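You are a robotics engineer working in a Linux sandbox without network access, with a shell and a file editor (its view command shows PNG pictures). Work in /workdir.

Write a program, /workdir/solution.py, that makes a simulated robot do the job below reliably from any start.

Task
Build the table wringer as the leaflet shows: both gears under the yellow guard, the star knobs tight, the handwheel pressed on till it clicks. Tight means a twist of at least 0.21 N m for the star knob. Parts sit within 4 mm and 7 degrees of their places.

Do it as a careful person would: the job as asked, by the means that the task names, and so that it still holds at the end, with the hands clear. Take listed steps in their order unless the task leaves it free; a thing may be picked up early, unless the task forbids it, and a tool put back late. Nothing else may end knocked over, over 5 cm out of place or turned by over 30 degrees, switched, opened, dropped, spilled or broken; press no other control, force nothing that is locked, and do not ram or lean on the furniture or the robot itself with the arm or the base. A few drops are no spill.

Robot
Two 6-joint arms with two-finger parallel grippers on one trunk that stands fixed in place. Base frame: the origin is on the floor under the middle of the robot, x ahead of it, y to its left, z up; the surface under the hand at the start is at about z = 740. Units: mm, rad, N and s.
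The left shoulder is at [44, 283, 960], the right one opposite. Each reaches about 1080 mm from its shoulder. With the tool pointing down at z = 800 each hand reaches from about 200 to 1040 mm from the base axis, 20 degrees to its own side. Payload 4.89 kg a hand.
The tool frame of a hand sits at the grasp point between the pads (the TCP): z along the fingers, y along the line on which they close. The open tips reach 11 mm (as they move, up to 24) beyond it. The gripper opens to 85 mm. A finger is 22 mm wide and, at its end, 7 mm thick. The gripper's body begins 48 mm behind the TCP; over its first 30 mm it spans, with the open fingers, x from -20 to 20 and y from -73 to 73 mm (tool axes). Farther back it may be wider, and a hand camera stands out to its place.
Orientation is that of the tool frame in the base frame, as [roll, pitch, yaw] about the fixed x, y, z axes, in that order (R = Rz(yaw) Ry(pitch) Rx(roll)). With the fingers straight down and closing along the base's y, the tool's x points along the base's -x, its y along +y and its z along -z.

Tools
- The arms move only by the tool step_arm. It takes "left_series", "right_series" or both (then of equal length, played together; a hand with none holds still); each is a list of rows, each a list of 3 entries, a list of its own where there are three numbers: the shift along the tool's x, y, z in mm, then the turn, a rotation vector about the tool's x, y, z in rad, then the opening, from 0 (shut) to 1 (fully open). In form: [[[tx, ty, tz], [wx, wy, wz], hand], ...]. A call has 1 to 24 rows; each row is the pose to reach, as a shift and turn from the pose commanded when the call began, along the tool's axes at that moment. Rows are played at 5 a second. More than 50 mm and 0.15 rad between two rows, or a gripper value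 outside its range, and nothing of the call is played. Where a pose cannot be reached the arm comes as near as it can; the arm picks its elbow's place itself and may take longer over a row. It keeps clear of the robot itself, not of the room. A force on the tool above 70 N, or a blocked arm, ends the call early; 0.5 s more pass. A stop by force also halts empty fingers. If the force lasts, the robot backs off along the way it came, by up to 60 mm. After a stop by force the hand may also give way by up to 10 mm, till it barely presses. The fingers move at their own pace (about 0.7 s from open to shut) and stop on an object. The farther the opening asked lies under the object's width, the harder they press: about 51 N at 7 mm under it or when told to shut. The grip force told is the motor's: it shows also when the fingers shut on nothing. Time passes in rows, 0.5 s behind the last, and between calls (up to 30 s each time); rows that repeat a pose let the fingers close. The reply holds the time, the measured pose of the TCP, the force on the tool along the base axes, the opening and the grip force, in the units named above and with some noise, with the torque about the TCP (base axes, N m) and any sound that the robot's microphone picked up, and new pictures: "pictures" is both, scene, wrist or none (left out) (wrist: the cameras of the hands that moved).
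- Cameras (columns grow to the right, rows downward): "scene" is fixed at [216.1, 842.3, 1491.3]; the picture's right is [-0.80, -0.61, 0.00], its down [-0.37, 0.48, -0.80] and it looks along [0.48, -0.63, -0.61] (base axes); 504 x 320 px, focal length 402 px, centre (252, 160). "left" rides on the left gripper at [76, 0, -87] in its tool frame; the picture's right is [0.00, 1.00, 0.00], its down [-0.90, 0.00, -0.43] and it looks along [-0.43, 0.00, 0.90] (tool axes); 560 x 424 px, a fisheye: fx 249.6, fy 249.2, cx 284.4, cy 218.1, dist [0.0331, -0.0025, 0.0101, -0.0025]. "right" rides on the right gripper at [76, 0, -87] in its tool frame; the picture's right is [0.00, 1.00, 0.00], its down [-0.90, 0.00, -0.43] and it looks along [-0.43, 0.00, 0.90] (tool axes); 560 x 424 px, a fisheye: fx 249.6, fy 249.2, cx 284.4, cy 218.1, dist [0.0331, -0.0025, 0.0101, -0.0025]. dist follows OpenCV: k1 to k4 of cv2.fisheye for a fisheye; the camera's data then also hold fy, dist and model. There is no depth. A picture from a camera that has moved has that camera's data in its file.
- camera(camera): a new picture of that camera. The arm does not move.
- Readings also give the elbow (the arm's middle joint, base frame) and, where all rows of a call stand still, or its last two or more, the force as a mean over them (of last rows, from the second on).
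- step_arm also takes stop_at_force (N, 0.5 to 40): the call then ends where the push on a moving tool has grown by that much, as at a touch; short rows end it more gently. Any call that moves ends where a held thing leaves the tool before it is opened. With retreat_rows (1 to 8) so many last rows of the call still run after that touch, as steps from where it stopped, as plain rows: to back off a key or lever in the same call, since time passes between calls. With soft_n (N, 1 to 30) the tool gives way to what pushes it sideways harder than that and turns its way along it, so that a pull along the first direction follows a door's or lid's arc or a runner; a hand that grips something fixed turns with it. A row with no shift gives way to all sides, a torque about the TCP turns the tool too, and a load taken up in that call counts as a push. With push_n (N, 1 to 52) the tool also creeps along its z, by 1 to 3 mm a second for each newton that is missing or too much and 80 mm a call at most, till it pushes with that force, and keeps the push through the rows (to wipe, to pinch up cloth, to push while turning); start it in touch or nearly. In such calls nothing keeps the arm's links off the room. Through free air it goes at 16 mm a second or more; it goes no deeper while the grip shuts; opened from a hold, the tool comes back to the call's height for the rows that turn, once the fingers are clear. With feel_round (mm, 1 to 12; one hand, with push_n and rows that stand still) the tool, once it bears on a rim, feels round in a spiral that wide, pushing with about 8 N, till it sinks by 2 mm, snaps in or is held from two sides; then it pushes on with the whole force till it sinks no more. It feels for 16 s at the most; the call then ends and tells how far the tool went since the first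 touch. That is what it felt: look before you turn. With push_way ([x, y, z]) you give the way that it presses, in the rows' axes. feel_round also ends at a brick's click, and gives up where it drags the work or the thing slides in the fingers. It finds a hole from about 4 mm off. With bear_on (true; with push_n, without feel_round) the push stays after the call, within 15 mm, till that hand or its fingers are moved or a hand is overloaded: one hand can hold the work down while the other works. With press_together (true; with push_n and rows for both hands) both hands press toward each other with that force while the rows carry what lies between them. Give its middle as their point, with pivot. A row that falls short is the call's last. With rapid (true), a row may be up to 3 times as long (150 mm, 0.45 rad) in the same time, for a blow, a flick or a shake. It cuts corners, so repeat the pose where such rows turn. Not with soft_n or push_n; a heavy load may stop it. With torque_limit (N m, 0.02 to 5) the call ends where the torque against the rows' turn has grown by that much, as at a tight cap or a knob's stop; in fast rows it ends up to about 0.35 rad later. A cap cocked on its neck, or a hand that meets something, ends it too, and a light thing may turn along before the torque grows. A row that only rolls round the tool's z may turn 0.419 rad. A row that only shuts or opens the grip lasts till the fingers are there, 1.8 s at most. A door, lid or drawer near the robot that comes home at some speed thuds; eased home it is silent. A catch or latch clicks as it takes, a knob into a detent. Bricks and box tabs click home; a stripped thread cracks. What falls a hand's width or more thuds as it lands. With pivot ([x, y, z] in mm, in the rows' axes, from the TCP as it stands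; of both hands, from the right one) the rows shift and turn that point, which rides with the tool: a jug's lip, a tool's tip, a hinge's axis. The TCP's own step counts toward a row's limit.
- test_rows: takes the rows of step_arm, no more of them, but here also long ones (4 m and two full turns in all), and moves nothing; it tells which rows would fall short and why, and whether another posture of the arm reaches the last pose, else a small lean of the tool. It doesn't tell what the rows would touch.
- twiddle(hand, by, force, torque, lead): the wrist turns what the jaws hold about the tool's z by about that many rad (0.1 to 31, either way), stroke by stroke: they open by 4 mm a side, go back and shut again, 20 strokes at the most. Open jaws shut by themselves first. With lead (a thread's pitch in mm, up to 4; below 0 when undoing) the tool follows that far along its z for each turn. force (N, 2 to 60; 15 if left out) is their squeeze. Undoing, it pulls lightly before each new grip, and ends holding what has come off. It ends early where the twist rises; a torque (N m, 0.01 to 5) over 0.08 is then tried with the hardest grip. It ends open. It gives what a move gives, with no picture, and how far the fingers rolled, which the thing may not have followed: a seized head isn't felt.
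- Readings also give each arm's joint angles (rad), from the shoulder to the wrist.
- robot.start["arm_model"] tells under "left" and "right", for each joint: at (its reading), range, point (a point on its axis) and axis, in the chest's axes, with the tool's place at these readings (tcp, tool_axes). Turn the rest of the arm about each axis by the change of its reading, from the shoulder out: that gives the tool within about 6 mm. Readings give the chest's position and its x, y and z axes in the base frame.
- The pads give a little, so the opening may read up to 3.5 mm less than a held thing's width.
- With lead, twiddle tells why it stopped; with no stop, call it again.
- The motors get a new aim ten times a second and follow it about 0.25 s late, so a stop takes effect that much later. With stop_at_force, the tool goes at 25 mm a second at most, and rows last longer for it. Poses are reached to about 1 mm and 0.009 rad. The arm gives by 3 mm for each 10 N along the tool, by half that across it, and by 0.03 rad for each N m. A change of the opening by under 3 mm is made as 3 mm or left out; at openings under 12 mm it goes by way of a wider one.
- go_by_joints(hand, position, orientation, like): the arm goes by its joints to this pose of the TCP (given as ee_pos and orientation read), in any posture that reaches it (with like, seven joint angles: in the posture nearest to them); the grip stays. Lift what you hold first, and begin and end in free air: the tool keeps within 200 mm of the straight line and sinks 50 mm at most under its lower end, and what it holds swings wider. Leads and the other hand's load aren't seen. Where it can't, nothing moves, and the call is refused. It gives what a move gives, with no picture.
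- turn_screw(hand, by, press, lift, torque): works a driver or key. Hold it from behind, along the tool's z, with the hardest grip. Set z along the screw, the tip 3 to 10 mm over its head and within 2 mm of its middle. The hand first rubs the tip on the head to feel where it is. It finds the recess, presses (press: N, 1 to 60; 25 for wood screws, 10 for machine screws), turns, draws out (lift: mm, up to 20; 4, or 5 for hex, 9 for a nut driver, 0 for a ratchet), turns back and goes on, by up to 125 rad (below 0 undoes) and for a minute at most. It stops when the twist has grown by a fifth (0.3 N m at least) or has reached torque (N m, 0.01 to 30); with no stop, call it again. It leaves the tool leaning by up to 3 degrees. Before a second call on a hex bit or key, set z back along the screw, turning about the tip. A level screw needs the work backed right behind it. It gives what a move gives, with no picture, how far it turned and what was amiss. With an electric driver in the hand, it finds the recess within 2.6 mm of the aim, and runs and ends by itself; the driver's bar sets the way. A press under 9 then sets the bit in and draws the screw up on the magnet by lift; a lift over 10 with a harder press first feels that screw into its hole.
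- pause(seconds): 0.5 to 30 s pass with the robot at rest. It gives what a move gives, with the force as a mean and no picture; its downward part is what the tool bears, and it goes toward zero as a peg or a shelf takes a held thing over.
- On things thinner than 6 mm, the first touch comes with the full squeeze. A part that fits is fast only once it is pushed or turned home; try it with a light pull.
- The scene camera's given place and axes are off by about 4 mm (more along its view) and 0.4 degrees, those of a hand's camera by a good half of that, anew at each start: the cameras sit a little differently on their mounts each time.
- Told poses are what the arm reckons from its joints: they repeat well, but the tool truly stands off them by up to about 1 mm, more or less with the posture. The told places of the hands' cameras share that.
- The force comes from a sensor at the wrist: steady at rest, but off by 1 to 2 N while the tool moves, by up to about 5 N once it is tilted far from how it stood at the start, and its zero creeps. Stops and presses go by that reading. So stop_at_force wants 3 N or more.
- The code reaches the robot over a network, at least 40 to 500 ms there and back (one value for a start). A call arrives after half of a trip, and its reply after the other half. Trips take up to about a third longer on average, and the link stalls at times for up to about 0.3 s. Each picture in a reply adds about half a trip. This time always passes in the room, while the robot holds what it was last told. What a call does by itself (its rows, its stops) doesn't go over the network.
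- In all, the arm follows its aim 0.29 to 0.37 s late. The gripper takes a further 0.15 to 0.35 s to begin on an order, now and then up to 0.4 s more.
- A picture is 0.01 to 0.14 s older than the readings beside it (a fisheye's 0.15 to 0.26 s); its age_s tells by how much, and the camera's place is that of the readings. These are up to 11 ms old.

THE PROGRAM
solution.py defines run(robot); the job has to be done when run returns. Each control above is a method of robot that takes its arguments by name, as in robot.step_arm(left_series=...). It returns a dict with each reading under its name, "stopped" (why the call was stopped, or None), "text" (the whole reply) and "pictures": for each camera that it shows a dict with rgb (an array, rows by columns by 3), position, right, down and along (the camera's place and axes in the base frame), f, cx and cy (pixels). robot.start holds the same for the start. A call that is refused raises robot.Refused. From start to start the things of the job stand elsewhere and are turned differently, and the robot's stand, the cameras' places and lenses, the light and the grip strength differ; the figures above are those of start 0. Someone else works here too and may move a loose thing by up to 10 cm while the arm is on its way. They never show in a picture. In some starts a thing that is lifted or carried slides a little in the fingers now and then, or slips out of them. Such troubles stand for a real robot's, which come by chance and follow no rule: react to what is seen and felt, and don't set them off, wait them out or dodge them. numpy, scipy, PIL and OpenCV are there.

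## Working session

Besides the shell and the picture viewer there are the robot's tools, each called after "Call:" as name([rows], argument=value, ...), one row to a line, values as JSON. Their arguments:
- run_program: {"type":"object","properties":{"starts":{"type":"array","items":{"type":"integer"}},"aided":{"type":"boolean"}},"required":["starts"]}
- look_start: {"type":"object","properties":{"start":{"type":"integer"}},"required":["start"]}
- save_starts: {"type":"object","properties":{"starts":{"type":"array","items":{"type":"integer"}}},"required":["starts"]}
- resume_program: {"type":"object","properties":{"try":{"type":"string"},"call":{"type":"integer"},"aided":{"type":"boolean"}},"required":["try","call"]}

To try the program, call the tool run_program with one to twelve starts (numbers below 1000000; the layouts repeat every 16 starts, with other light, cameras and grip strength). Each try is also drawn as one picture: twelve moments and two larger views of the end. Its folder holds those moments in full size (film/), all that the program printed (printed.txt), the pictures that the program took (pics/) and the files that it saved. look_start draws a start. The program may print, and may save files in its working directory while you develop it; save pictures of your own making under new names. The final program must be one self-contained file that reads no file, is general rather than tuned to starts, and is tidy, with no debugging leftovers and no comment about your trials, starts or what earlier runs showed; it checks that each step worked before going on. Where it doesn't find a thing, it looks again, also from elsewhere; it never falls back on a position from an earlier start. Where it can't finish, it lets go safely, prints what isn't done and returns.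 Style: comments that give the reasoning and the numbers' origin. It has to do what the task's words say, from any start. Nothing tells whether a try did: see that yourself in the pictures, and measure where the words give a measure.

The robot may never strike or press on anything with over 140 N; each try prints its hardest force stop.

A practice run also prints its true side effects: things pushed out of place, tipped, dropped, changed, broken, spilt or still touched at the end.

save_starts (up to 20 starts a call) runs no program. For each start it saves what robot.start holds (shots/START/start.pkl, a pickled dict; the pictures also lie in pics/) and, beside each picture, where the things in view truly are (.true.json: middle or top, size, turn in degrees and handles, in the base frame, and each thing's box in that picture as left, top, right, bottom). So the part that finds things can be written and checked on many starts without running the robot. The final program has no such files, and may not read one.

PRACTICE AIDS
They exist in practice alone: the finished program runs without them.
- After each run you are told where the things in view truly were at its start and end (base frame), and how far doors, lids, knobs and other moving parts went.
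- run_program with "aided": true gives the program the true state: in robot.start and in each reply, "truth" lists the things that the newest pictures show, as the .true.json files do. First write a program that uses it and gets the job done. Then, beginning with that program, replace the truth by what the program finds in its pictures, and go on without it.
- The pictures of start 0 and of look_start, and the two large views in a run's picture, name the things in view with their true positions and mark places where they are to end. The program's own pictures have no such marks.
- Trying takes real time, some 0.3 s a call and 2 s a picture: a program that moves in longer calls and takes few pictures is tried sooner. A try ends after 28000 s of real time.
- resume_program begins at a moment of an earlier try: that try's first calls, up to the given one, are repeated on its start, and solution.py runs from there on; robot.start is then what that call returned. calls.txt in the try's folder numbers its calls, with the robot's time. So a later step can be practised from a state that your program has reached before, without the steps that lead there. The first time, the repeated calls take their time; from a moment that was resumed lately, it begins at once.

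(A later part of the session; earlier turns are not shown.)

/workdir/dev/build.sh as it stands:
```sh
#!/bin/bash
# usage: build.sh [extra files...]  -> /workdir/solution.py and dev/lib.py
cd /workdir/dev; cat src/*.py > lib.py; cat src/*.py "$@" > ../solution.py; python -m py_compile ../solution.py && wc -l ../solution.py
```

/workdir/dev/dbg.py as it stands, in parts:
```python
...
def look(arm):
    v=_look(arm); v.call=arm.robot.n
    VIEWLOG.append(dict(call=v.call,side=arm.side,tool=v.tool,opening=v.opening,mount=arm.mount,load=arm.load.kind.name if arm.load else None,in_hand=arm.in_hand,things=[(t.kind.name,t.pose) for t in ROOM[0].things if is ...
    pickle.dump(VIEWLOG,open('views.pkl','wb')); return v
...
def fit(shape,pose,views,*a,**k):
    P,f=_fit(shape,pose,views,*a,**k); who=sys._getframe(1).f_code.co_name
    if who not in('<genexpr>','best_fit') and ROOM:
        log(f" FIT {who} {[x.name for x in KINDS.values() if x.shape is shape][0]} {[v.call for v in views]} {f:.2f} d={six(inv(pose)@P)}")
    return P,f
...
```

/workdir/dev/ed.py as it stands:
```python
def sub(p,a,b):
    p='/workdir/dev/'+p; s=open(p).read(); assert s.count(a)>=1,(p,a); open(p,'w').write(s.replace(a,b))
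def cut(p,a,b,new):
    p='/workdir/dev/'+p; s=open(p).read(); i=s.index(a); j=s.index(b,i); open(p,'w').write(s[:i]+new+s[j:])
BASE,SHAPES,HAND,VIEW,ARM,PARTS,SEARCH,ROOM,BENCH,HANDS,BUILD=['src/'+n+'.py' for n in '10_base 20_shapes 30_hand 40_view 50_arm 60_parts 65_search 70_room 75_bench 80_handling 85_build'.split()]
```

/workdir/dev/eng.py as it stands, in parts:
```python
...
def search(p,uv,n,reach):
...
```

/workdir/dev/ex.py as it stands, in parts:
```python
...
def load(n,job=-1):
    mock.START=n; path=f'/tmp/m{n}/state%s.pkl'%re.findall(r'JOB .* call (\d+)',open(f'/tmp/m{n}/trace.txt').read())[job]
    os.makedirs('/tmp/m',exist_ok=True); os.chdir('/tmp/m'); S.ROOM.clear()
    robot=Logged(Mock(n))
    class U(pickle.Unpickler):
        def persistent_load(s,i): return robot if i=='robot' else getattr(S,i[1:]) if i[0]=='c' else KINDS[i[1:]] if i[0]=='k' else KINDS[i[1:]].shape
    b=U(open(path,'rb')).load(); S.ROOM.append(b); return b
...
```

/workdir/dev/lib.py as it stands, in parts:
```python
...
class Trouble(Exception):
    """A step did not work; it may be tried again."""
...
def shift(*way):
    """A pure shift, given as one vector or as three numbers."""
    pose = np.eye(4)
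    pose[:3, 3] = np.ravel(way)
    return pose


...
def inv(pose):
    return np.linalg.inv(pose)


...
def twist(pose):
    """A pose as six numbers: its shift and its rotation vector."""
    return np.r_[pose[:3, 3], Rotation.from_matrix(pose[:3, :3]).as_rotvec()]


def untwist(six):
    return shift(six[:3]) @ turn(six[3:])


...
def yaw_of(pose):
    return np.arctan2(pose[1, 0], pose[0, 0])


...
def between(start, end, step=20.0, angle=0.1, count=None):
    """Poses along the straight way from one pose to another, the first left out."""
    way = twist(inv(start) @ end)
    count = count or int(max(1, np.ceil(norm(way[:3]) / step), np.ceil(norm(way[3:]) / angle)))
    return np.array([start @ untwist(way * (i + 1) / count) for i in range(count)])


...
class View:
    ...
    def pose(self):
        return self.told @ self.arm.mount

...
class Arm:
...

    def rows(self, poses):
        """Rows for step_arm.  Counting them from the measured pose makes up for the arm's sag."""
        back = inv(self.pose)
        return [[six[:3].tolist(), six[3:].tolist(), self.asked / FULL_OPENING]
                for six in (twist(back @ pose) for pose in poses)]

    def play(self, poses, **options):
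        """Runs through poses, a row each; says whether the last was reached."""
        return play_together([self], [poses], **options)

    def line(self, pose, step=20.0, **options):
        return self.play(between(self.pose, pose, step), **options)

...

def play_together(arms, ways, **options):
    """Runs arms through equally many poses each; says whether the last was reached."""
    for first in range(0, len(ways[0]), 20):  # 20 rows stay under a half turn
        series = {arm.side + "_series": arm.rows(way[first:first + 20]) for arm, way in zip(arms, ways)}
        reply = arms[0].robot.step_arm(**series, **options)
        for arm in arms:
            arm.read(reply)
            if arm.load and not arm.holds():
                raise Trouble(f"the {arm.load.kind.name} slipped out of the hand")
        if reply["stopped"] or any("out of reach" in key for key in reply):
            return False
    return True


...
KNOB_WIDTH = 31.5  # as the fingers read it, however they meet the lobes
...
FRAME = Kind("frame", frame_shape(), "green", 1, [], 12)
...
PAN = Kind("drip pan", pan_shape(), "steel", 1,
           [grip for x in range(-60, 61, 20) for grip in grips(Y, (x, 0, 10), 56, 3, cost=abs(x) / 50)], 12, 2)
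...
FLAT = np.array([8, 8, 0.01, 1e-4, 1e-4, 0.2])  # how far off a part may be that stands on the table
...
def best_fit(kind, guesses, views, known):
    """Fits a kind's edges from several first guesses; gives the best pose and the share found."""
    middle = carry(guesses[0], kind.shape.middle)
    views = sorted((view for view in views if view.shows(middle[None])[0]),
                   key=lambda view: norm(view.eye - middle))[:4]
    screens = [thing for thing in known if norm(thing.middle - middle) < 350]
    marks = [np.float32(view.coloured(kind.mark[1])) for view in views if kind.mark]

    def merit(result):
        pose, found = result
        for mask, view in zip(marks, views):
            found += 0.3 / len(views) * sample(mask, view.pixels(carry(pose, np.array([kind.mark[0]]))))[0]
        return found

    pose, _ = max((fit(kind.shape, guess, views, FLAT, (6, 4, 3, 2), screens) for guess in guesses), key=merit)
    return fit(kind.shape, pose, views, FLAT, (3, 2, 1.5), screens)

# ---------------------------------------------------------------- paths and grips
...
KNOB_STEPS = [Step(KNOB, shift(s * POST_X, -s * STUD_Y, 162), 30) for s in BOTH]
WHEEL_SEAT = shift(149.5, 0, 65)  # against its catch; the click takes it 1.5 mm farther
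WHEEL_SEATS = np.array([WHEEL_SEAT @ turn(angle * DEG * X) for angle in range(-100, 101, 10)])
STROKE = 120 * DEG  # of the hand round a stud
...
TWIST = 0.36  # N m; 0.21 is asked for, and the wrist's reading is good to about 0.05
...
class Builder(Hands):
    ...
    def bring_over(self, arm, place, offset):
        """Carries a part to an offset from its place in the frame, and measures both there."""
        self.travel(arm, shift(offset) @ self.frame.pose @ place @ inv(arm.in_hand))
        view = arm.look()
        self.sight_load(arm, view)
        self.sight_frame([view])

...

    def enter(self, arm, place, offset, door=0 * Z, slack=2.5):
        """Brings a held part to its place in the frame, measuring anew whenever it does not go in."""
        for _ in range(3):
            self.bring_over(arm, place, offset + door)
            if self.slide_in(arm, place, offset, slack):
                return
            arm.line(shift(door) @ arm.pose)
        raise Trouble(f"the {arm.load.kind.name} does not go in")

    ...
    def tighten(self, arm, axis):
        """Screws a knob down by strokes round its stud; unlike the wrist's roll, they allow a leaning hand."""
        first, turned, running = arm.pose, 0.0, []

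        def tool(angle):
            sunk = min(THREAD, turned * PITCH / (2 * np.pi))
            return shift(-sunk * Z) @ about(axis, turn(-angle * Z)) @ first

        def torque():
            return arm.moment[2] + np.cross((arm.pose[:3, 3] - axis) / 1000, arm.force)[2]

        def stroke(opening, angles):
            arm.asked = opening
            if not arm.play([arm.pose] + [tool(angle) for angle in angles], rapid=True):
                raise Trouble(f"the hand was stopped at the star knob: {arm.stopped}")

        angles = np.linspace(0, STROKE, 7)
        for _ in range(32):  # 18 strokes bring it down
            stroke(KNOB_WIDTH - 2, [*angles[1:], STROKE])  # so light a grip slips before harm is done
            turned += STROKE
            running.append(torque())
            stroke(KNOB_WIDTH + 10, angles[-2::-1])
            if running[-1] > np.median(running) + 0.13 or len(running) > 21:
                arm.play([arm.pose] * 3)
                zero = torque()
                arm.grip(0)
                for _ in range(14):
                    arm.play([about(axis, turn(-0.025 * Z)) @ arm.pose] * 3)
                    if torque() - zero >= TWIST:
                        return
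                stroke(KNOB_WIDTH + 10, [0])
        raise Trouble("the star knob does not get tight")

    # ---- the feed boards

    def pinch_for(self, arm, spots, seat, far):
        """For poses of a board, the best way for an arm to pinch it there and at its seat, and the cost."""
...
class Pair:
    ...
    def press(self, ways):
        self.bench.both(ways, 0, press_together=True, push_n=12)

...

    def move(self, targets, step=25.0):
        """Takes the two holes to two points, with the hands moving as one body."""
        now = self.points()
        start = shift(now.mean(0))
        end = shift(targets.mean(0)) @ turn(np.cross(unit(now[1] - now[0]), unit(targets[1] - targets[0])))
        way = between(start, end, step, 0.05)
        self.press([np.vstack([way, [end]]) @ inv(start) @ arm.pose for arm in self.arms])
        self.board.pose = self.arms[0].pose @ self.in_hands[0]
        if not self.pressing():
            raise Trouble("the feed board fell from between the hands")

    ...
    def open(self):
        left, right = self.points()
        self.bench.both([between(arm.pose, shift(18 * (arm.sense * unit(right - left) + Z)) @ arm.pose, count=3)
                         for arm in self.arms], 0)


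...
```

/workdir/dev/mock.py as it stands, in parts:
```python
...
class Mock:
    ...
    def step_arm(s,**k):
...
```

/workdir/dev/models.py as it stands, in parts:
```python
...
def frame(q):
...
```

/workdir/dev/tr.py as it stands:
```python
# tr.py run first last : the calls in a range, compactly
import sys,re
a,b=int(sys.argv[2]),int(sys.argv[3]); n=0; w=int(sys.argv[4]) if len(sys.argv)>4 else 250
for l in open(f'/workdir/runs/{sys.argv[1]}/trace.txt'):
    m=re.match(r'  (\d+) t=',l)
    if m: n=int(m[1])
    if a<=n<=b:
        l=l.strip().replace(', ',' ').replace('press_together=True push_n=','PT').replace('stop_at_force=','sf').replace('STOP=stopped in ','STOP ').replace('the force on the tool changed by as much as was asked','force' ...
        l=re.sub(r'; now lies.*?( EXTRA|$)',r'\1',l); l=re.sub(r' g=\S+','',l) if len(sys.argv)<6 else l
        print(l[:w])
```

View /workdir/view/a.png

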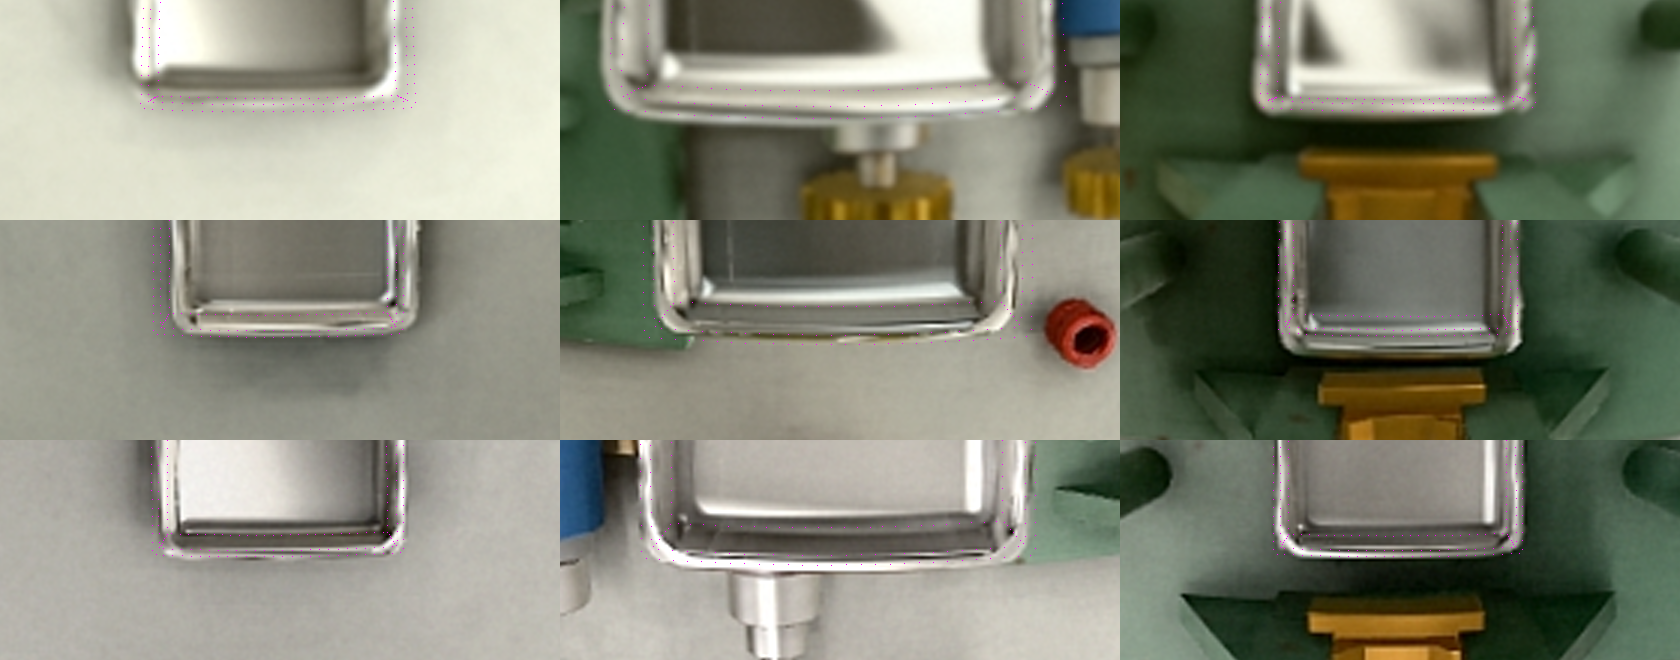

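```bash
cd /workdir/dev; cat > e.py <<'EOF'
from ed import *
# per-view scoring for the frame
sub(SEARCH,"""    return fit(kind.shape, pose, views, FLAT, (3, 2, 1.5), screens)
""","""    pose, found = fit(kind.shape, pose, views, FLAT, (3, 2, 1.5), screens)
    if kind is FRAME and views:  # it is sought before the cameras are calibrated, so they disagree
        found = np.mean([fit(kind.shape, pose, [view], [2, 2, 2, 0.01, 0.01, 0.01], (5, 3, 2, 1.5), screens)[1]
                         for view in views])
    return pose, found
""")
# exact rows
sub(ARM,'''    def rows(self, poses):
        """Rows for step_arm.  Counting them from the measured pose makes up for the arm's sag."""
        back = inv(self.pose)
''','''    def rows(self, poses, origin=None):
        """Rows for step_arm.  Counting them from the measured pose makes up for the arm's sag."""
        back = inv(self.pose if origin is None else origin)
''')
sub(ARM,'''def play_together(arms, ways, **options):''','''def play_together(arms, ways, origin=None, **options):''')
sub(ARM,'''arm.rows(way[first:first + 20])''','''arm.rows(way[first:first + 20], origin)''')
cut(BUILD,"        def stroke(opening, angles):","        raise Trouble(\"the star knob does not get tight\")",'''        def stroke(opening, angles):
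            """Gripping, the hand is held off its aim; so the rows count from that, unless it was stopped."""
            nonlocal aim
            arm.asked, poses = opening, [tool(angle) for angle in angles]
            aim = poses[-1] if arm.play(poses, origin=aim, rapid=True) else arm.pose

        def swing_back():
            angle = np.clip(yaw_of(first @ inv(aim)) % (2 * np.pi), 0, STROKE)
            stroke(KNOB_WIDTH + 10, np.linspace(angle, 0, 7))

        for _ in range(32):  # 18 strokes bring it down
            stroke(KNOB_WIDTH - 2, [*np.linspace(0, STROKE, 7), STROKE])  # so light a grip slips before harm is done
            turned += STROKE
            running.append(torque())
            swing_back()
            if running[-1] > np.median(running) + 0.13 or len(running) > 21:
                stroke(KNOB_WIDTH + 10, [0] * 3)
                zero = torque()
                stroke(0, [0])
                for angle in np.arange(1, 17) * 0.025:
                    stroke(0, [angle] * 3)
                    if torque() - zero >= TWIST:
                        return
                swing_back()
''')
sub(BUILD,"first, turned, running = arm.pose, 0.0, []","first = aim = arm.pose\n        turned, running = 0.0, []")
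sub(BUILD,"angle = np.clip(yaw_of(first @ inv(aim)) % (2 * np.pi), 0, STROKE)","angle = yaw_of(first @ inv(aim))")
# pan gauge
sub(BUILD,'''    def enter(self, arm''','''    def gauge_pan(self, arm, place):
        """The pan's ends mirror too much to be seen well, so a touch on a post tells where they are."""
        over, along = self.frame.pose @ place, self.frame.pose[:3, 0]
        tool = over @ inv(arm.in_hand)
        arm.line(tool)
        arm.line(shift(5 * along) @ tool)
        if arm.line(shift(21 * along) @ tool, 0.8, stop_at_force=3):
            arm.line(tool)
            raise Trouble("the drip pan did not meet the post")
        error = PAN_PLAY - (arm.pose - tool)[:3, 3] @ along
        arm.in_hand = inv(tool) @ shift(error * along) @ over

    def enter(self, arm''')
sub(BUILD,'''            self.bring_over(arm, place, offset + door)
''','''            self.bring_over(arm, place, offset + door)
            if arm.load.kind is PAN:
                self.gauge_pan(arm, shift(offset) @ place)
''')
sub(BUILD,"WHEEL_SEAT = shift","PAN_PLAY = 13.0  # from an end of the seated pan to the post\nWHEEL_SEAT = shift")
sub(BUILD,"push_n=12)","push_n=18)")
sub(BUILD,'''        way = between(start, end, step, 0.05)
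''','''        count = len(between(start, end, step, 0.04))
        way = np.array([start @ untwist(twist(inv(start) @ end) * share)  # eased, or one hand runs ahead
                        for share in np.sin(np.arange(1, count + 1) / count * np.pi / 2) ** 2])
''')
sub(BUILD,"def move(self, targets, step=25.0)","def move(self, targets, step=12.0)")
EOF
python e.py; cat > x1.py <<'EOF'
RESUME=('028_start2',410)
EOF
./build.sh dbg.py x1.py; ls ../runs/028_start2/ | tr '\n' ' '
```

```text
1998 ../solution.py
calls.txt film film.png pics printed.txt solution.py state0.pkl state108.pkl state125.pkl state140.pkl state176.pkl state192.pkl state207.pkl state240.pkl state255.pkl state271.pkl state287.pkl state345.pkl state410.pkl state45.pkl state57.pkl state94.pkl trace.txt views.pkl 
```

Call:
resume_program(try="028_start2", call=410, aided=true)

```text
start 2: the program ran to its end; ended at 1068 s after 109 calls; force stops 0; side effects: none; picture: runs/029_start2/film.png
truly, at the start (base frame, mm): wringer frame middle [860.0, -75.0, 827.0], turned 85.0 degrees; drip pan middle [969.0, 273.0, 748.0], turned 159.0 degrees; bronze bearing block middle [775.0, 238.0, 750.0], turned 34.0 degrees; black pressure block middle [810.0, -477.0, 754.0], turned -162.0 degrees; red spring middle [648.0, 188.0, 750.0], turned -172.0 degrees; bronze bearing block middle [1042.0, 161.0, 750.0], turned -121.0 degrees; black pressure block middle [749.0, -344.0, 754.0], turned -146.0 degrees; red spring middle [725.0, 234.0, 750.0], turned -38.0 degrees; cream roller middle [717.0, -6.0, 766.0], turned 5.0 degrees; blue roller middle [652.0, 1.0, 766.0], turned 5.0 degrees; feed board middle [896.0, -314.0, 756.0], turned -3.0 degrees; feed board middle [892.0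, -404.0, 756.0], turned -3.0 degrees; yellow gear guard middle [712.0, 309.0, 784.0], turned 24.0 degrees; top bar middle [935.0, 474.0, 746.0], turned 0.0 degrees; star knob middle [800.0, 310.0, 749.0], turned 77.0 degrees; star knob middle [655.0, 384.0, 749.0], turned -43.0 degrees
truly, at the end (base frame, mm): wringer frame middle [836.0, 33.0, 827.0], turned 88.0 degrees; drip pan middle [837.0, 52.0, 765.0], turned -93.0 degrees; bronze bearing block middle [841.0, 162.0, 786.0], turned 88.0 degrees; black pressure block middle [841.0, 163.0, 863.0], turned -92.0 degrees; red spring middle [831.0, -67.0, 878.0], turned 120.0 degrees; black pressure block middle [832.0, -67.0, 863.0], turned -92.0 degrees; cream roller middle [837.0, 49.0, 804.0], turned -2.0 degrees; blue roller middle [837.0, 36.0, 840.0], turned -2.0 degrees; feed board middle [774.0, 51.0, 818.0], turned 88.0 degrees; feed board middle [900.0, 45.0, 818.0], turned 88.0 degrees; yellow gear guard middle [831.0, -94.0, 822.0], turned 88.0 degrees; top bar middle [836.0, 48.0, 896.0], turned -92.0 degrees; star knob middle [863.0, 162.0, 911.0], turned 101.0 degrees; star knob middle [811.0, -66.0, 911.0], turned -35.0 degrees; red handwheel middle [843.0, 209.0, 804.0], turned -2.0 degrees; wheel stand middle [682.0, -217.0, 752.0], turned -94.0 degrees
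jobs done 19 of 19
```

```bash
cd /workdir/dev; python tr.py 029_start2 424 520 250 | grep -v 'FIT sight feed'
```

```text
424 t=894.4 let_go<set_down r4 p=[679.5 -20.6 838.9] f=[-0.1 0.0 -0.3] o=69.6
425 t=898.5 travel<fit_board r15 p=[643.6 -136.2 793.8] f=[0.2 -0.7 0.6] o=0.0
426 t=902.7 travel<fit_board l13 p=[737.0 119.4 793.9] f=[-0.3 -0.2 2.5] o=0.0
FIT fit_board feed board [427 428] 0.93 d=[0.1 -0.3 -0.1 -0.0 -0.0 0.3]
429 t=905.2 close<fit_board l3 r3 p=[731.2 106.9 772.7] f=[-0.9 -0.1 2.6] o=0.0 p=[647.9 -124.1 774.0] f=[0.0 -0.8 0.5] o=0.0
430 t=906.3 close<fit_board l2 r2 PT18 p=[730.1 101.8 773.5] f=[3.5 10.2 1.4] o=0.0 p=[649.8 -118.3 773.6] f=[-4.0 -11.8 0.0] o=0.0
431 t=907.4 close<fit_board l2 r2 PT18 p=[730.4 101.9 773.7] f=[6.0 16.2 1.6] o=0.0 p=[650.8 -117.6 773.4] f=[-6.1 -17.4 1.0] o=0.0
432 t=911.7 move<carry l18 r18 PT18 p=[730.5 102.2 965.7] f=[6.1 16.9 1.7] o=0.0 p=[651.8 -117.4 965.0] f=[-7.2 -17.9 -0.5] o=0.0
435 t=916.8 move<carry l20 r20 PT18 p=[911.1 162.5 962.8] f=[0.7 17.5 0.9] o=0.0 p=[901.5 -70.4 968.4] f=[-1.5 -18.9 0.3] o=0.0
438 t=919.9 move<carry l10 r10 PT18 p=[912.3 162.3 867.8] f=[0.8 16.5 2.8] o=0.0 p=[901.1 -70.5 867.8] f=[-1.5 -18.1 0.7] o=0.0
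FIT measure frame [439] 0.69 d=[-0.1 -0.6 -0.1 -0.0 0.0 0.2]
FIT measure frame [440] 0.55 d=[-0.5 -0.4 -0.2 -0.0 0.0 -0.6]
441 t=921.7 move<thread l3 r3 PT18 p=[910.3 160.8 851.1] f=[0.3 17.5 2.3] o=0.0 p=[898.3 -72.0 849.7] f=[-1.3 -18.1 0.0] o=0.0
442 t=922.8 move<thread l2 r2 PT18 p=[910.8 161.8 848.6] f=[0.7 18.0 2.1] o=0.0 p=[898.6 -70.7 849.0] f=[-1.0 -18.7 0.1] o=0.0
443 t=924.3 move<thread l4 r4 PT18 p=[910.6 161.4 841.5] f=[1.6 16.4 2.0] o=0.0 p=[899.0 -71.4 842.3] f=[-0.5 -18.5 0.5] o=0.0
444 t=925.8 move<thread l4 r4 PT18 p=[910.7 161.6 834.2] f=[1.7 17.2 1.8] o=0.0 p=[899.1 -71.0 834.2] f=[-1.6 -17.5 2.6] o=0.0
445 t=927.1 open<fit_board l3 r3 p=[909.3 171.9 850.9] f=[-0.6 0.3 1.3] o=0.0 p=[897.5 -82.2 850.7] f=[0.3 -1.1 -0.1] o=0.0
FIT check_seat feed board [446 447] 0.87 d=[0.4 -0.7 -0.9 -0.0 -0.1 0.1]
TRUTH feed board [-0.03  0.79  0.19] tilt 0
448 t=931.0 travel<park l14 p=[518.3 499.5 1039.0] f=[0.6 -0.5 0.2] o=0.0
449 t=934.9 travel<park r16 p=[522.4 -501.2 1040.9] f=[-0.3 0.2 0.3] o=0.0
JOB 16 near feed board call 449 t 934.9 cpu 6
MOVE feed board right cost 3.2 from [896.2 -314.9 752.0 -0.0 0.0 -2.9] to [684.3 -7.0 753.5 -0.0 0.0 70.2] leans 10 10 skew 0
450 t=939.7 travel<take r12 p=[879.1 -312.2 834.9] f=[-0.4 0.2 0.7] o=69.1
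FIT take feed board [451] 1.00 d=[0.5 -0.3 -0.1 0.0 -0.0 0.2]
452 t=941.0 take<take r2 p=[889.6 -315.4 797.5] f=[-0.1 0.9 0.6] o=69.1
453 t=942.7 take<take r2 sf10 p=[894.5 -315.1 772.8] f=[0.1 0.2 1.0] o=69.1
454 t=944.8 grip<take r1 p=[894.5 -315.0 773.0] f=[0.2 0.1 3.4] o=57.9
455 t=946.7 take<take r2 p=[893.8 -314.7 812.1] f=[0.0 -0.1 -1.6] o=57.9
456 t=953.7 travel<set_down r20 p=[682.8 -14.0 843.6] f=[0.0 -0.6 -0.7] o=57.9
457 t=954.6 travel<set_down r1 p=[683.3 -9.6 814.4] f=[-0.7 -0.4 -0.8] o=57.9
FIT sight_load feed board [458] 0.96 d=[-0.5 -0.3 -5.6 -0.0 -0.5 -0.1]
459 t=956.0 lower<set_down r2 p=[683.9 -8.0 791.7] f=[-0.2 -0.8 0.1] o=57.9
460 t=957.7 lower<set_down r4 sf5 p=[684.6 -7.7 779.2] f=[-0.8 0.3 0.3] o=57.9 STOP row 4 (right hand): force
461 t=959.0 grip<let_go r1 p=[683.5 -8.4 779.4] f=[0.0 0.2 -0.2] o=69.6
462 t=960.5 let_go<set_down r4 p=[679.9 -18.6 843.6] f=[0.1 -0.6 -0.1] o=69.6
463 t=964.5 travel<fit_board r14 p=[631.7 -131.8 793.9] f=[-0.2 -0.4 0.6] o=0.0
464 t=967.8 travel<fit_board l13 p=[722.7 124.5 792.4] f=[-0.7 -1.1 2.4] o=0.0
FIT fit_board feed board [465 466] 0.91 d=[0.5 -1.0 0.1 -0.0 0.0 -0.2]
467 t=969.5 close<fit_board l3 r3 p=[719.1 110.9 774.7] f=[0.2 -1.0 2.2] o=0.0 p=[635.3 -118.6 774.2] f=[-0.1 -0.6 0.4] o=0.0
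468 t=970.6 close<fit_board l2 r2 PT18 p=[717.8 106.4 775.6] f=[4.1 11.6 1.8] o=0.0 p=[638.6 -112.5 774.4] f=[-4.7 -13.6 -0.4] o=0.0
469 t=971.6 close<fit_board l2 r2 PT18 p=[717.6 106.1 775.6] f=[5.9 14.6 2.2] o=0.0 p=[638.5 -112.1 774.4] f=[-5.5 -16.5 -0.5] o=0.0
470 t=974.1 move<carry l9 r9 PT18 p=[718.2 106.3 871.1] f=[7.1 17.0 1.6] o=0.0 p=[638.4 -111.7 870.1] f=[-7.1 -19.2 -0.8] o=0.0
473 t=977.2 move<carry l10 r10 PT18 p=[768.4 166.4 869.4] f=[0.3 13.5 1.1] o=0.0 p=[759.7 -66.0 872.7] f=[-1.3 -14.5 0.1] o=0.0
476 t=978.9 move<carry l2 r2 PT18 p=[770.9 166.8 867.9] f=[1.0 16.2 1.2] o=0.0 p=[759.6 -65.4 867.5] f=[-1.1 -16.8 0.0] o=0.0
FIT measure frame [477] 0.70 d=[0.4 1.4 -0.0 0.0 -0.0 0.0]
FIT measure frame [478] 0.57 d=[-0.8 -1.0 -0.0 -0.0 0.0 -0.0]
479 t=980.8 move<thread l3 r3 PT18 p=[771.3 166.2 852.4] f=[0.8 18.2 2.0] o=0.0 p=[761.8 -66.1 851.7] f=[-1.6 -19.4 0.5] o=0.0
480 t=981.9 move<thread l2 r2 PT18 p=[770.3 166.4 850.1] f=[0.8 17.8 1.7] o=0.0 p=[760.8 -66.0 850.0] f=[-2.0 -19.1 0.0] o=0.0
481 t=983.4 move<thread l4 r4 PT18 p=[771.0 166.6 843.2] f=[0.9 16.9 2.2] o=0.0 p=[761.1 -65.8 842.6] f=[0.3 -18.4 0.3] o=0.0
482 t=984.8 move<thread l4 r4 PT18 p=[772.2 166.9 835.4] f=[1.4 16.7 2.2] o=0.0 p=[760.8 -65.6 834.4] f=[2.5 -17.8 -0.1] o=0.0
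483 t=986.1 open<fit_board l3 r3 p=[771.2 178.2 852.4] f=[-0.4 -0.7 1.7] o=0.0 p=[759.3 -76.1 851.8] f=[0.0 -1.2 -0.1] o=0.0
FIT check_seat feed board [484 485] 0.73 d=[-0.7 -0.6 -0.7 -0.1 0.0 0.5]
TRUTH feed board [1.07 0.56 0.04] tilt 0
486 t=989.6 travel<park l12 p=[519.0 499.9 1039.6] f=[0.7 0.3 0.2] o=0.0
487 t=993.3 travel<park r14 p=[518.7 -500.1 1040.2] f=[-0.2 1.1 0.1] o=0.0
JOB 17 handwheel call 487 t 993.3 cpu 11
MOVE handwheel right cost 2.2 from [684.6 -218.3 793.0 -0.0 0.0 -93.4] to [843.8 196.6 804.9 -39.7 -38.0 81.5] leans 0 50 skew 0
488 t=996.0 travel<take r9 p=[684.4 -218.5 906.8] f=[-0.4 -0.4 0.4] o=24.8
FIT take handwheel [489] 0.94 d=[-0.5 -1.2 -0.0 -0.0 0.0 -0.3]
490 t=997.2 take<take r2 p=[683.2 -217.0 867.7] f=[0.0 0.3 0.9] o=24.8
491 t=998.9 take<take r2 sf10 p=[683.3 -218.5 842.7] f=[-0.4 0.6 0.6] o=24.8
492 t=1000.4 grip<take r1 p=[683.3 -218.5 842.8] f=[-0.5 0.0 0.7] o=14.1
493 t=1001.7 take<take r3 p=[683.1 -218.6 883.1] f=[-0.2 0.2 -0.3] o=14.1
494 t=1016.4 travel<bring_over r20 p=[739.3 -59.1 1045.5] f=[0.4 0.2 0.1] o=13.6
495 t=1021.1 travel<bring_over r20 p=[714.3 244.8 946.8] f=[-0.5 0.2 -0.2] o=14.1
496 t=1022.8 travel<bring_over r5 p=[807.5 243.1 836.8] f=[0.1 0.0 0.1] o=14.1
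FIT sight_load handwheel [497] 0.84 d=[-0.1 -0.5 -0.5 -0.3 -0.0 -0.1]
FIT measure frame [497] 0.56 d=[0.3 -0.2 0.1 0.0 -0.0 0.1]
498 t=1023.9 slide_in<enter r1 p=[806.2 227.2 843.1] f=[0.7 -0.2 -1.2] o=14.1
499 t=1024.8 slide_in<enter r1 p=[804.8 220.6 843.4] f=[0.5 0.8 -1.3] o=14.1
500 t=1026.5 slide_in<enter r3 sf10 p=[804.3 197.8 843.5] f=[-0.1 3.6 -1.3] o=14.1
SLIDE handwheel True [-0.2 0.1 0.4 0.4 -0.6 0.2]
501 t=1027.8 grip<let_go r1 p=[804.4 197.2 843.3] f=[-0.2 1.6 0.3] o=25.9
502 t=1029.2 let_go<hang_wheel r4 p=[757.2 198.3 887.6] f=[0.8 0.2 -0.2] o=26.4
FIT check_seat handwheel [503] 0.65 d=[3.4 1.0 0.3 -0.1 0.2 0.4]
JOB 18 pressing the handwheel on call 503 t 1029.2 cpu 21
504 t=1034.3 travel<park r20 p=[686.1 -399.9 1039.4] f=[0.3 0.7 -0.1] o=26.4
505 t=1036.5 travel<park r8 p=[520.2 -501.0 1040.0] f=[-0.1 0.3 0.7] o=26.4
506 t=1040.7 travel<touch l17 p=[847.3 270.9 809.0] f=[-0.6 -0.4 2.8] o=0.0
507 t=1041.8 touch<press_wheel l2 p=[847.4 242.0 808.6] f=[-0.6 0.2 2.3] o=0.0
508 t=1043.5 touch<press_wheel l5 sf5 p=[846.7 230.0 809.6] f=[-1.0 0.5 2.3] o=0.0 STOP row 5 (left hand): force
509 t=1047.6 travel<touch r17 p=[829.0 -177.2 775.3] f=[-1.0 -1.0 0.8] o=0.0
510 t=1048.7 touch<press_wheel r2 p=[831.2 -148.3 776.4] f=[-0.7 -1.8 0.3] o=0.0
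511 t=1050.4 touch<press_wheel r5 sf5 p=[832.6 -136.7 777.0] f=[-0.2 -2.7 0.7] o=0.0 STOP row 5 (right hand): force
512 t=1052.1 push<press_wheel l5 push_n=16 p=[847.3 229.7 809.9] f=[-1.1 16.5 2.6] o=0.0
513 t=1053.8 push<press_wheel l5 push_n=23 p=[847.3 229.6 810.1] f=[0.2 23.3 2.9] o=0.0
514 t=1055.5 push<press_wheel l5 push_n=30 p=[847.5 229.4 810.3] f=[-1.6 31.5 3.0] o=0.0
515 t=1057.2 push<press_wheel l5 push_n=37 p=[847.7 228.1 810.5] f=[-1.4 37.6 3.0] o=0.0 EXTRA={'heard': 'snap'}
516 t=1058.3 press_wheel<attempt l2 p=[847.9 250.8 809.4] f=[-0.8 -1.1 3.7] o=0.0
517 t=1059.4 press_wheel<attempt r2 p=[830.1 -176.7 776.7] f=[-1.3 -1.2 0.2] o=0.0
518 t=1063.5 travel<park l17 p=[520.0 500.2 1040.2] f=[0.9 -0.1 0.3] o=0.0
519 t=1067.8 travel<park r17 p=[519.7 -499.9 1039.7] f=[-0.1 0.8 0.4] o=0.0
```

View /workdir/runs/029_start2/film.png

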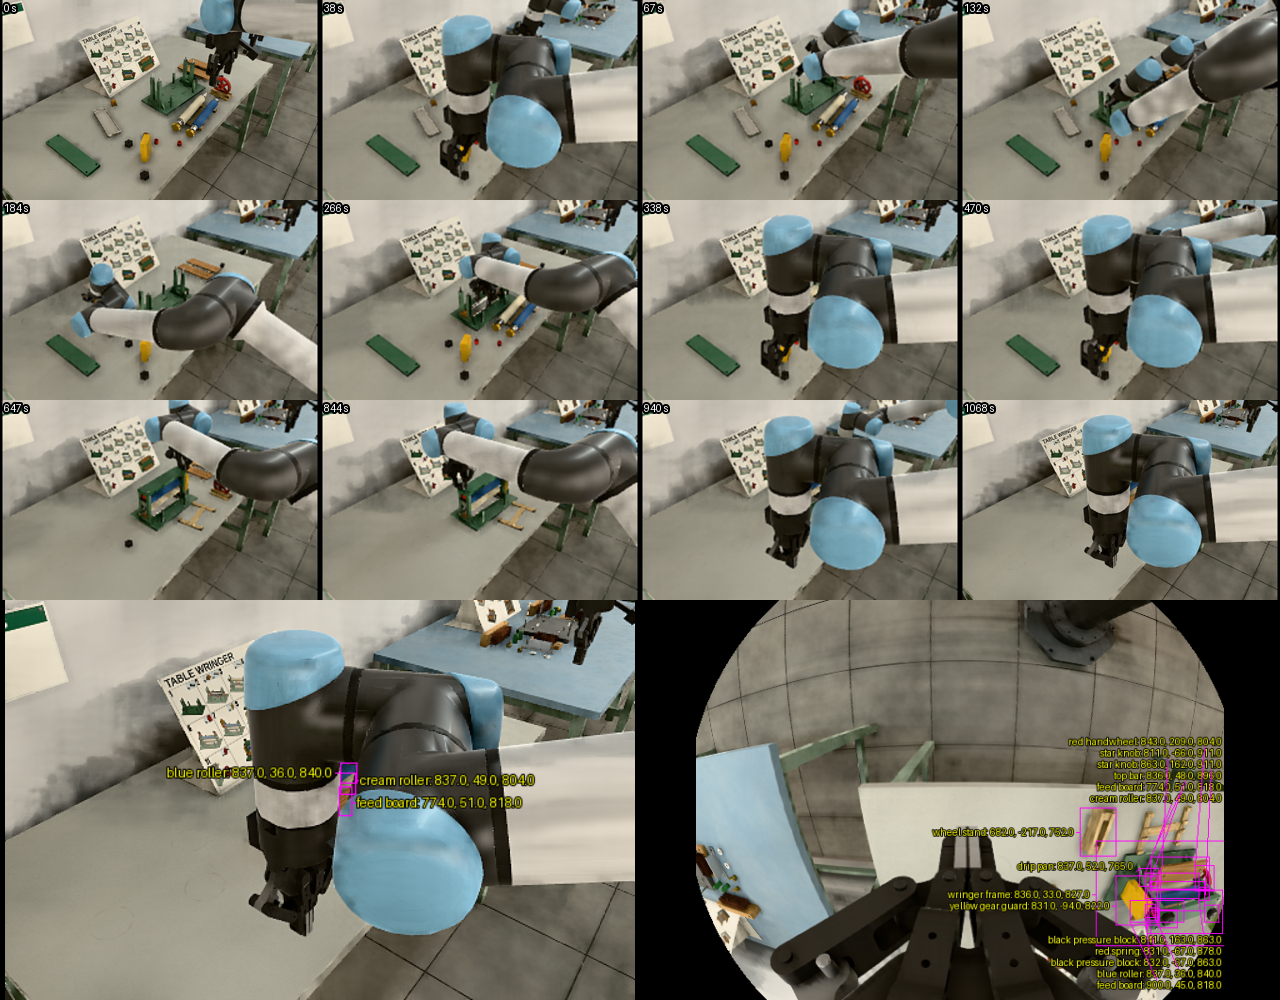

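```bash
cd /workdir/dev; cat > e.py <<'EOF'
from ed import *
sub('dbg.py',"VIEWLOG.append(dict(call=v.call,","VIEWLOG.append(dict(call=v.call,truth=arm.robot.truth,")
EOF
python e.py; ./build.sh dbg.py; cat > sm.sh <<'EOF'
#!/bin/bash
# short summary of runs: sm.sh 030
for r in /workdir/runs/$1*; do echo == $(basename $r); python - $r <<'PY'
import sys,re
out=[];last=0
for l in open(sys.argv[1]+'/trace.txt'):
    m=re.match(r'  (\d+) t=',l)
    if m: last=int(m[1])
    if l.startswith('JOB'): m=re.match(r'JOB (\d+) (.*) call (\d+) t (\S+)',l); out.append(f'\n J{m[1]} {m[2][:6]} c{m[3]}' if out and out[-1].startswith(' !') else f' J{m[1]} {m[2][:6]} c{m[3]}')
    elif l.startswith('TROUBLE'): out.append(f' !{last} '+l[8:70].strip())
    elif l.startswith(' TRUTH'):
        v=[float(x) for x in re.search(r'\[(.*)\]',l)[1].split()]; t=int(l.split()[-1])
        d=sum(x*x for x in v)**.5
        if d>2.8 or 4<t<85: out.append(f' <{l[7:].strip()}>')
    elif l.startswith(' SLIDE') and 'False' in l: out.append(' (noslide)')
print(''.join(out))
PY
done
EOF
chmod +x sm.sh; ./sm.sh 028
```

```text
1997 ../solution.py
== 028_start0
 J0 findin c0 J1 placin c46 J2 bronze c58 J3 bronze c73 J4 drip p c88 J5 cream  c103 J6 blue r c118 J7 black  c132 J8 black  c147 J9 spring c162 J10 spring c177 J11 guard c193 J12 top ba c207 !221 the top bar slipped out of the hand !250 no top bar was found !278 no grip brings a top bar to its place !288 no grip brings a top bar to its place !298 no grip brings a top bar to its place
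== 028_start13
 J0 findin c0 J1 placin c63 J2 bronze c75 J3 bronze c90 J4 drip p c118 <drip pan [-2.46 -0.5   3.25] tilt 2> J5 cream  c134 J6 blue r c149 J7 black  c164 J8 black  c180 J9 spring c194 J10 spring c209 J11 guard c225 J12 top ba c241 J13 star k c256 !280 the hand was stopped at the star knob: stopped in row 8 (left !291 no grip brings a star knob to its place !301 no grip brings a star knob to its place !311 no grip brings a star knob to its place !321 no grip brings a star knob to its place
== 028_start2
 J0 findin c0 J1 placin c45 J2 bronze c57 !65 the fingers missed the bronze block
 J3 bronze c94 J4 drip p c108 <drip pan [5.26 0.02 3.2 ] tilt 2> J5 cream  c125 J6 blue r c140 !147 the blue roller slipped out of the hand
 J7 black  c176 J8 black  c192 J9 spring c207 !214 the spring slipped out of the hand
 J10 spring c240 J11 guard c255 J12 top ba c271 J13 star k c287 J14 star k c345 J15 far fe c410 !435 the feed board fell from between the hands !446 no grip brings a feed board to its place !456 no grip brings a feed board to its place !466 no grip brings a feed board to its place !476 no grip brings a feed board to its place
== 028_start5
 J0 findin c0 !31 no frame was found !63 no frame was found !95 no frame was found !127 no frame was found !159 no frame was found
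```

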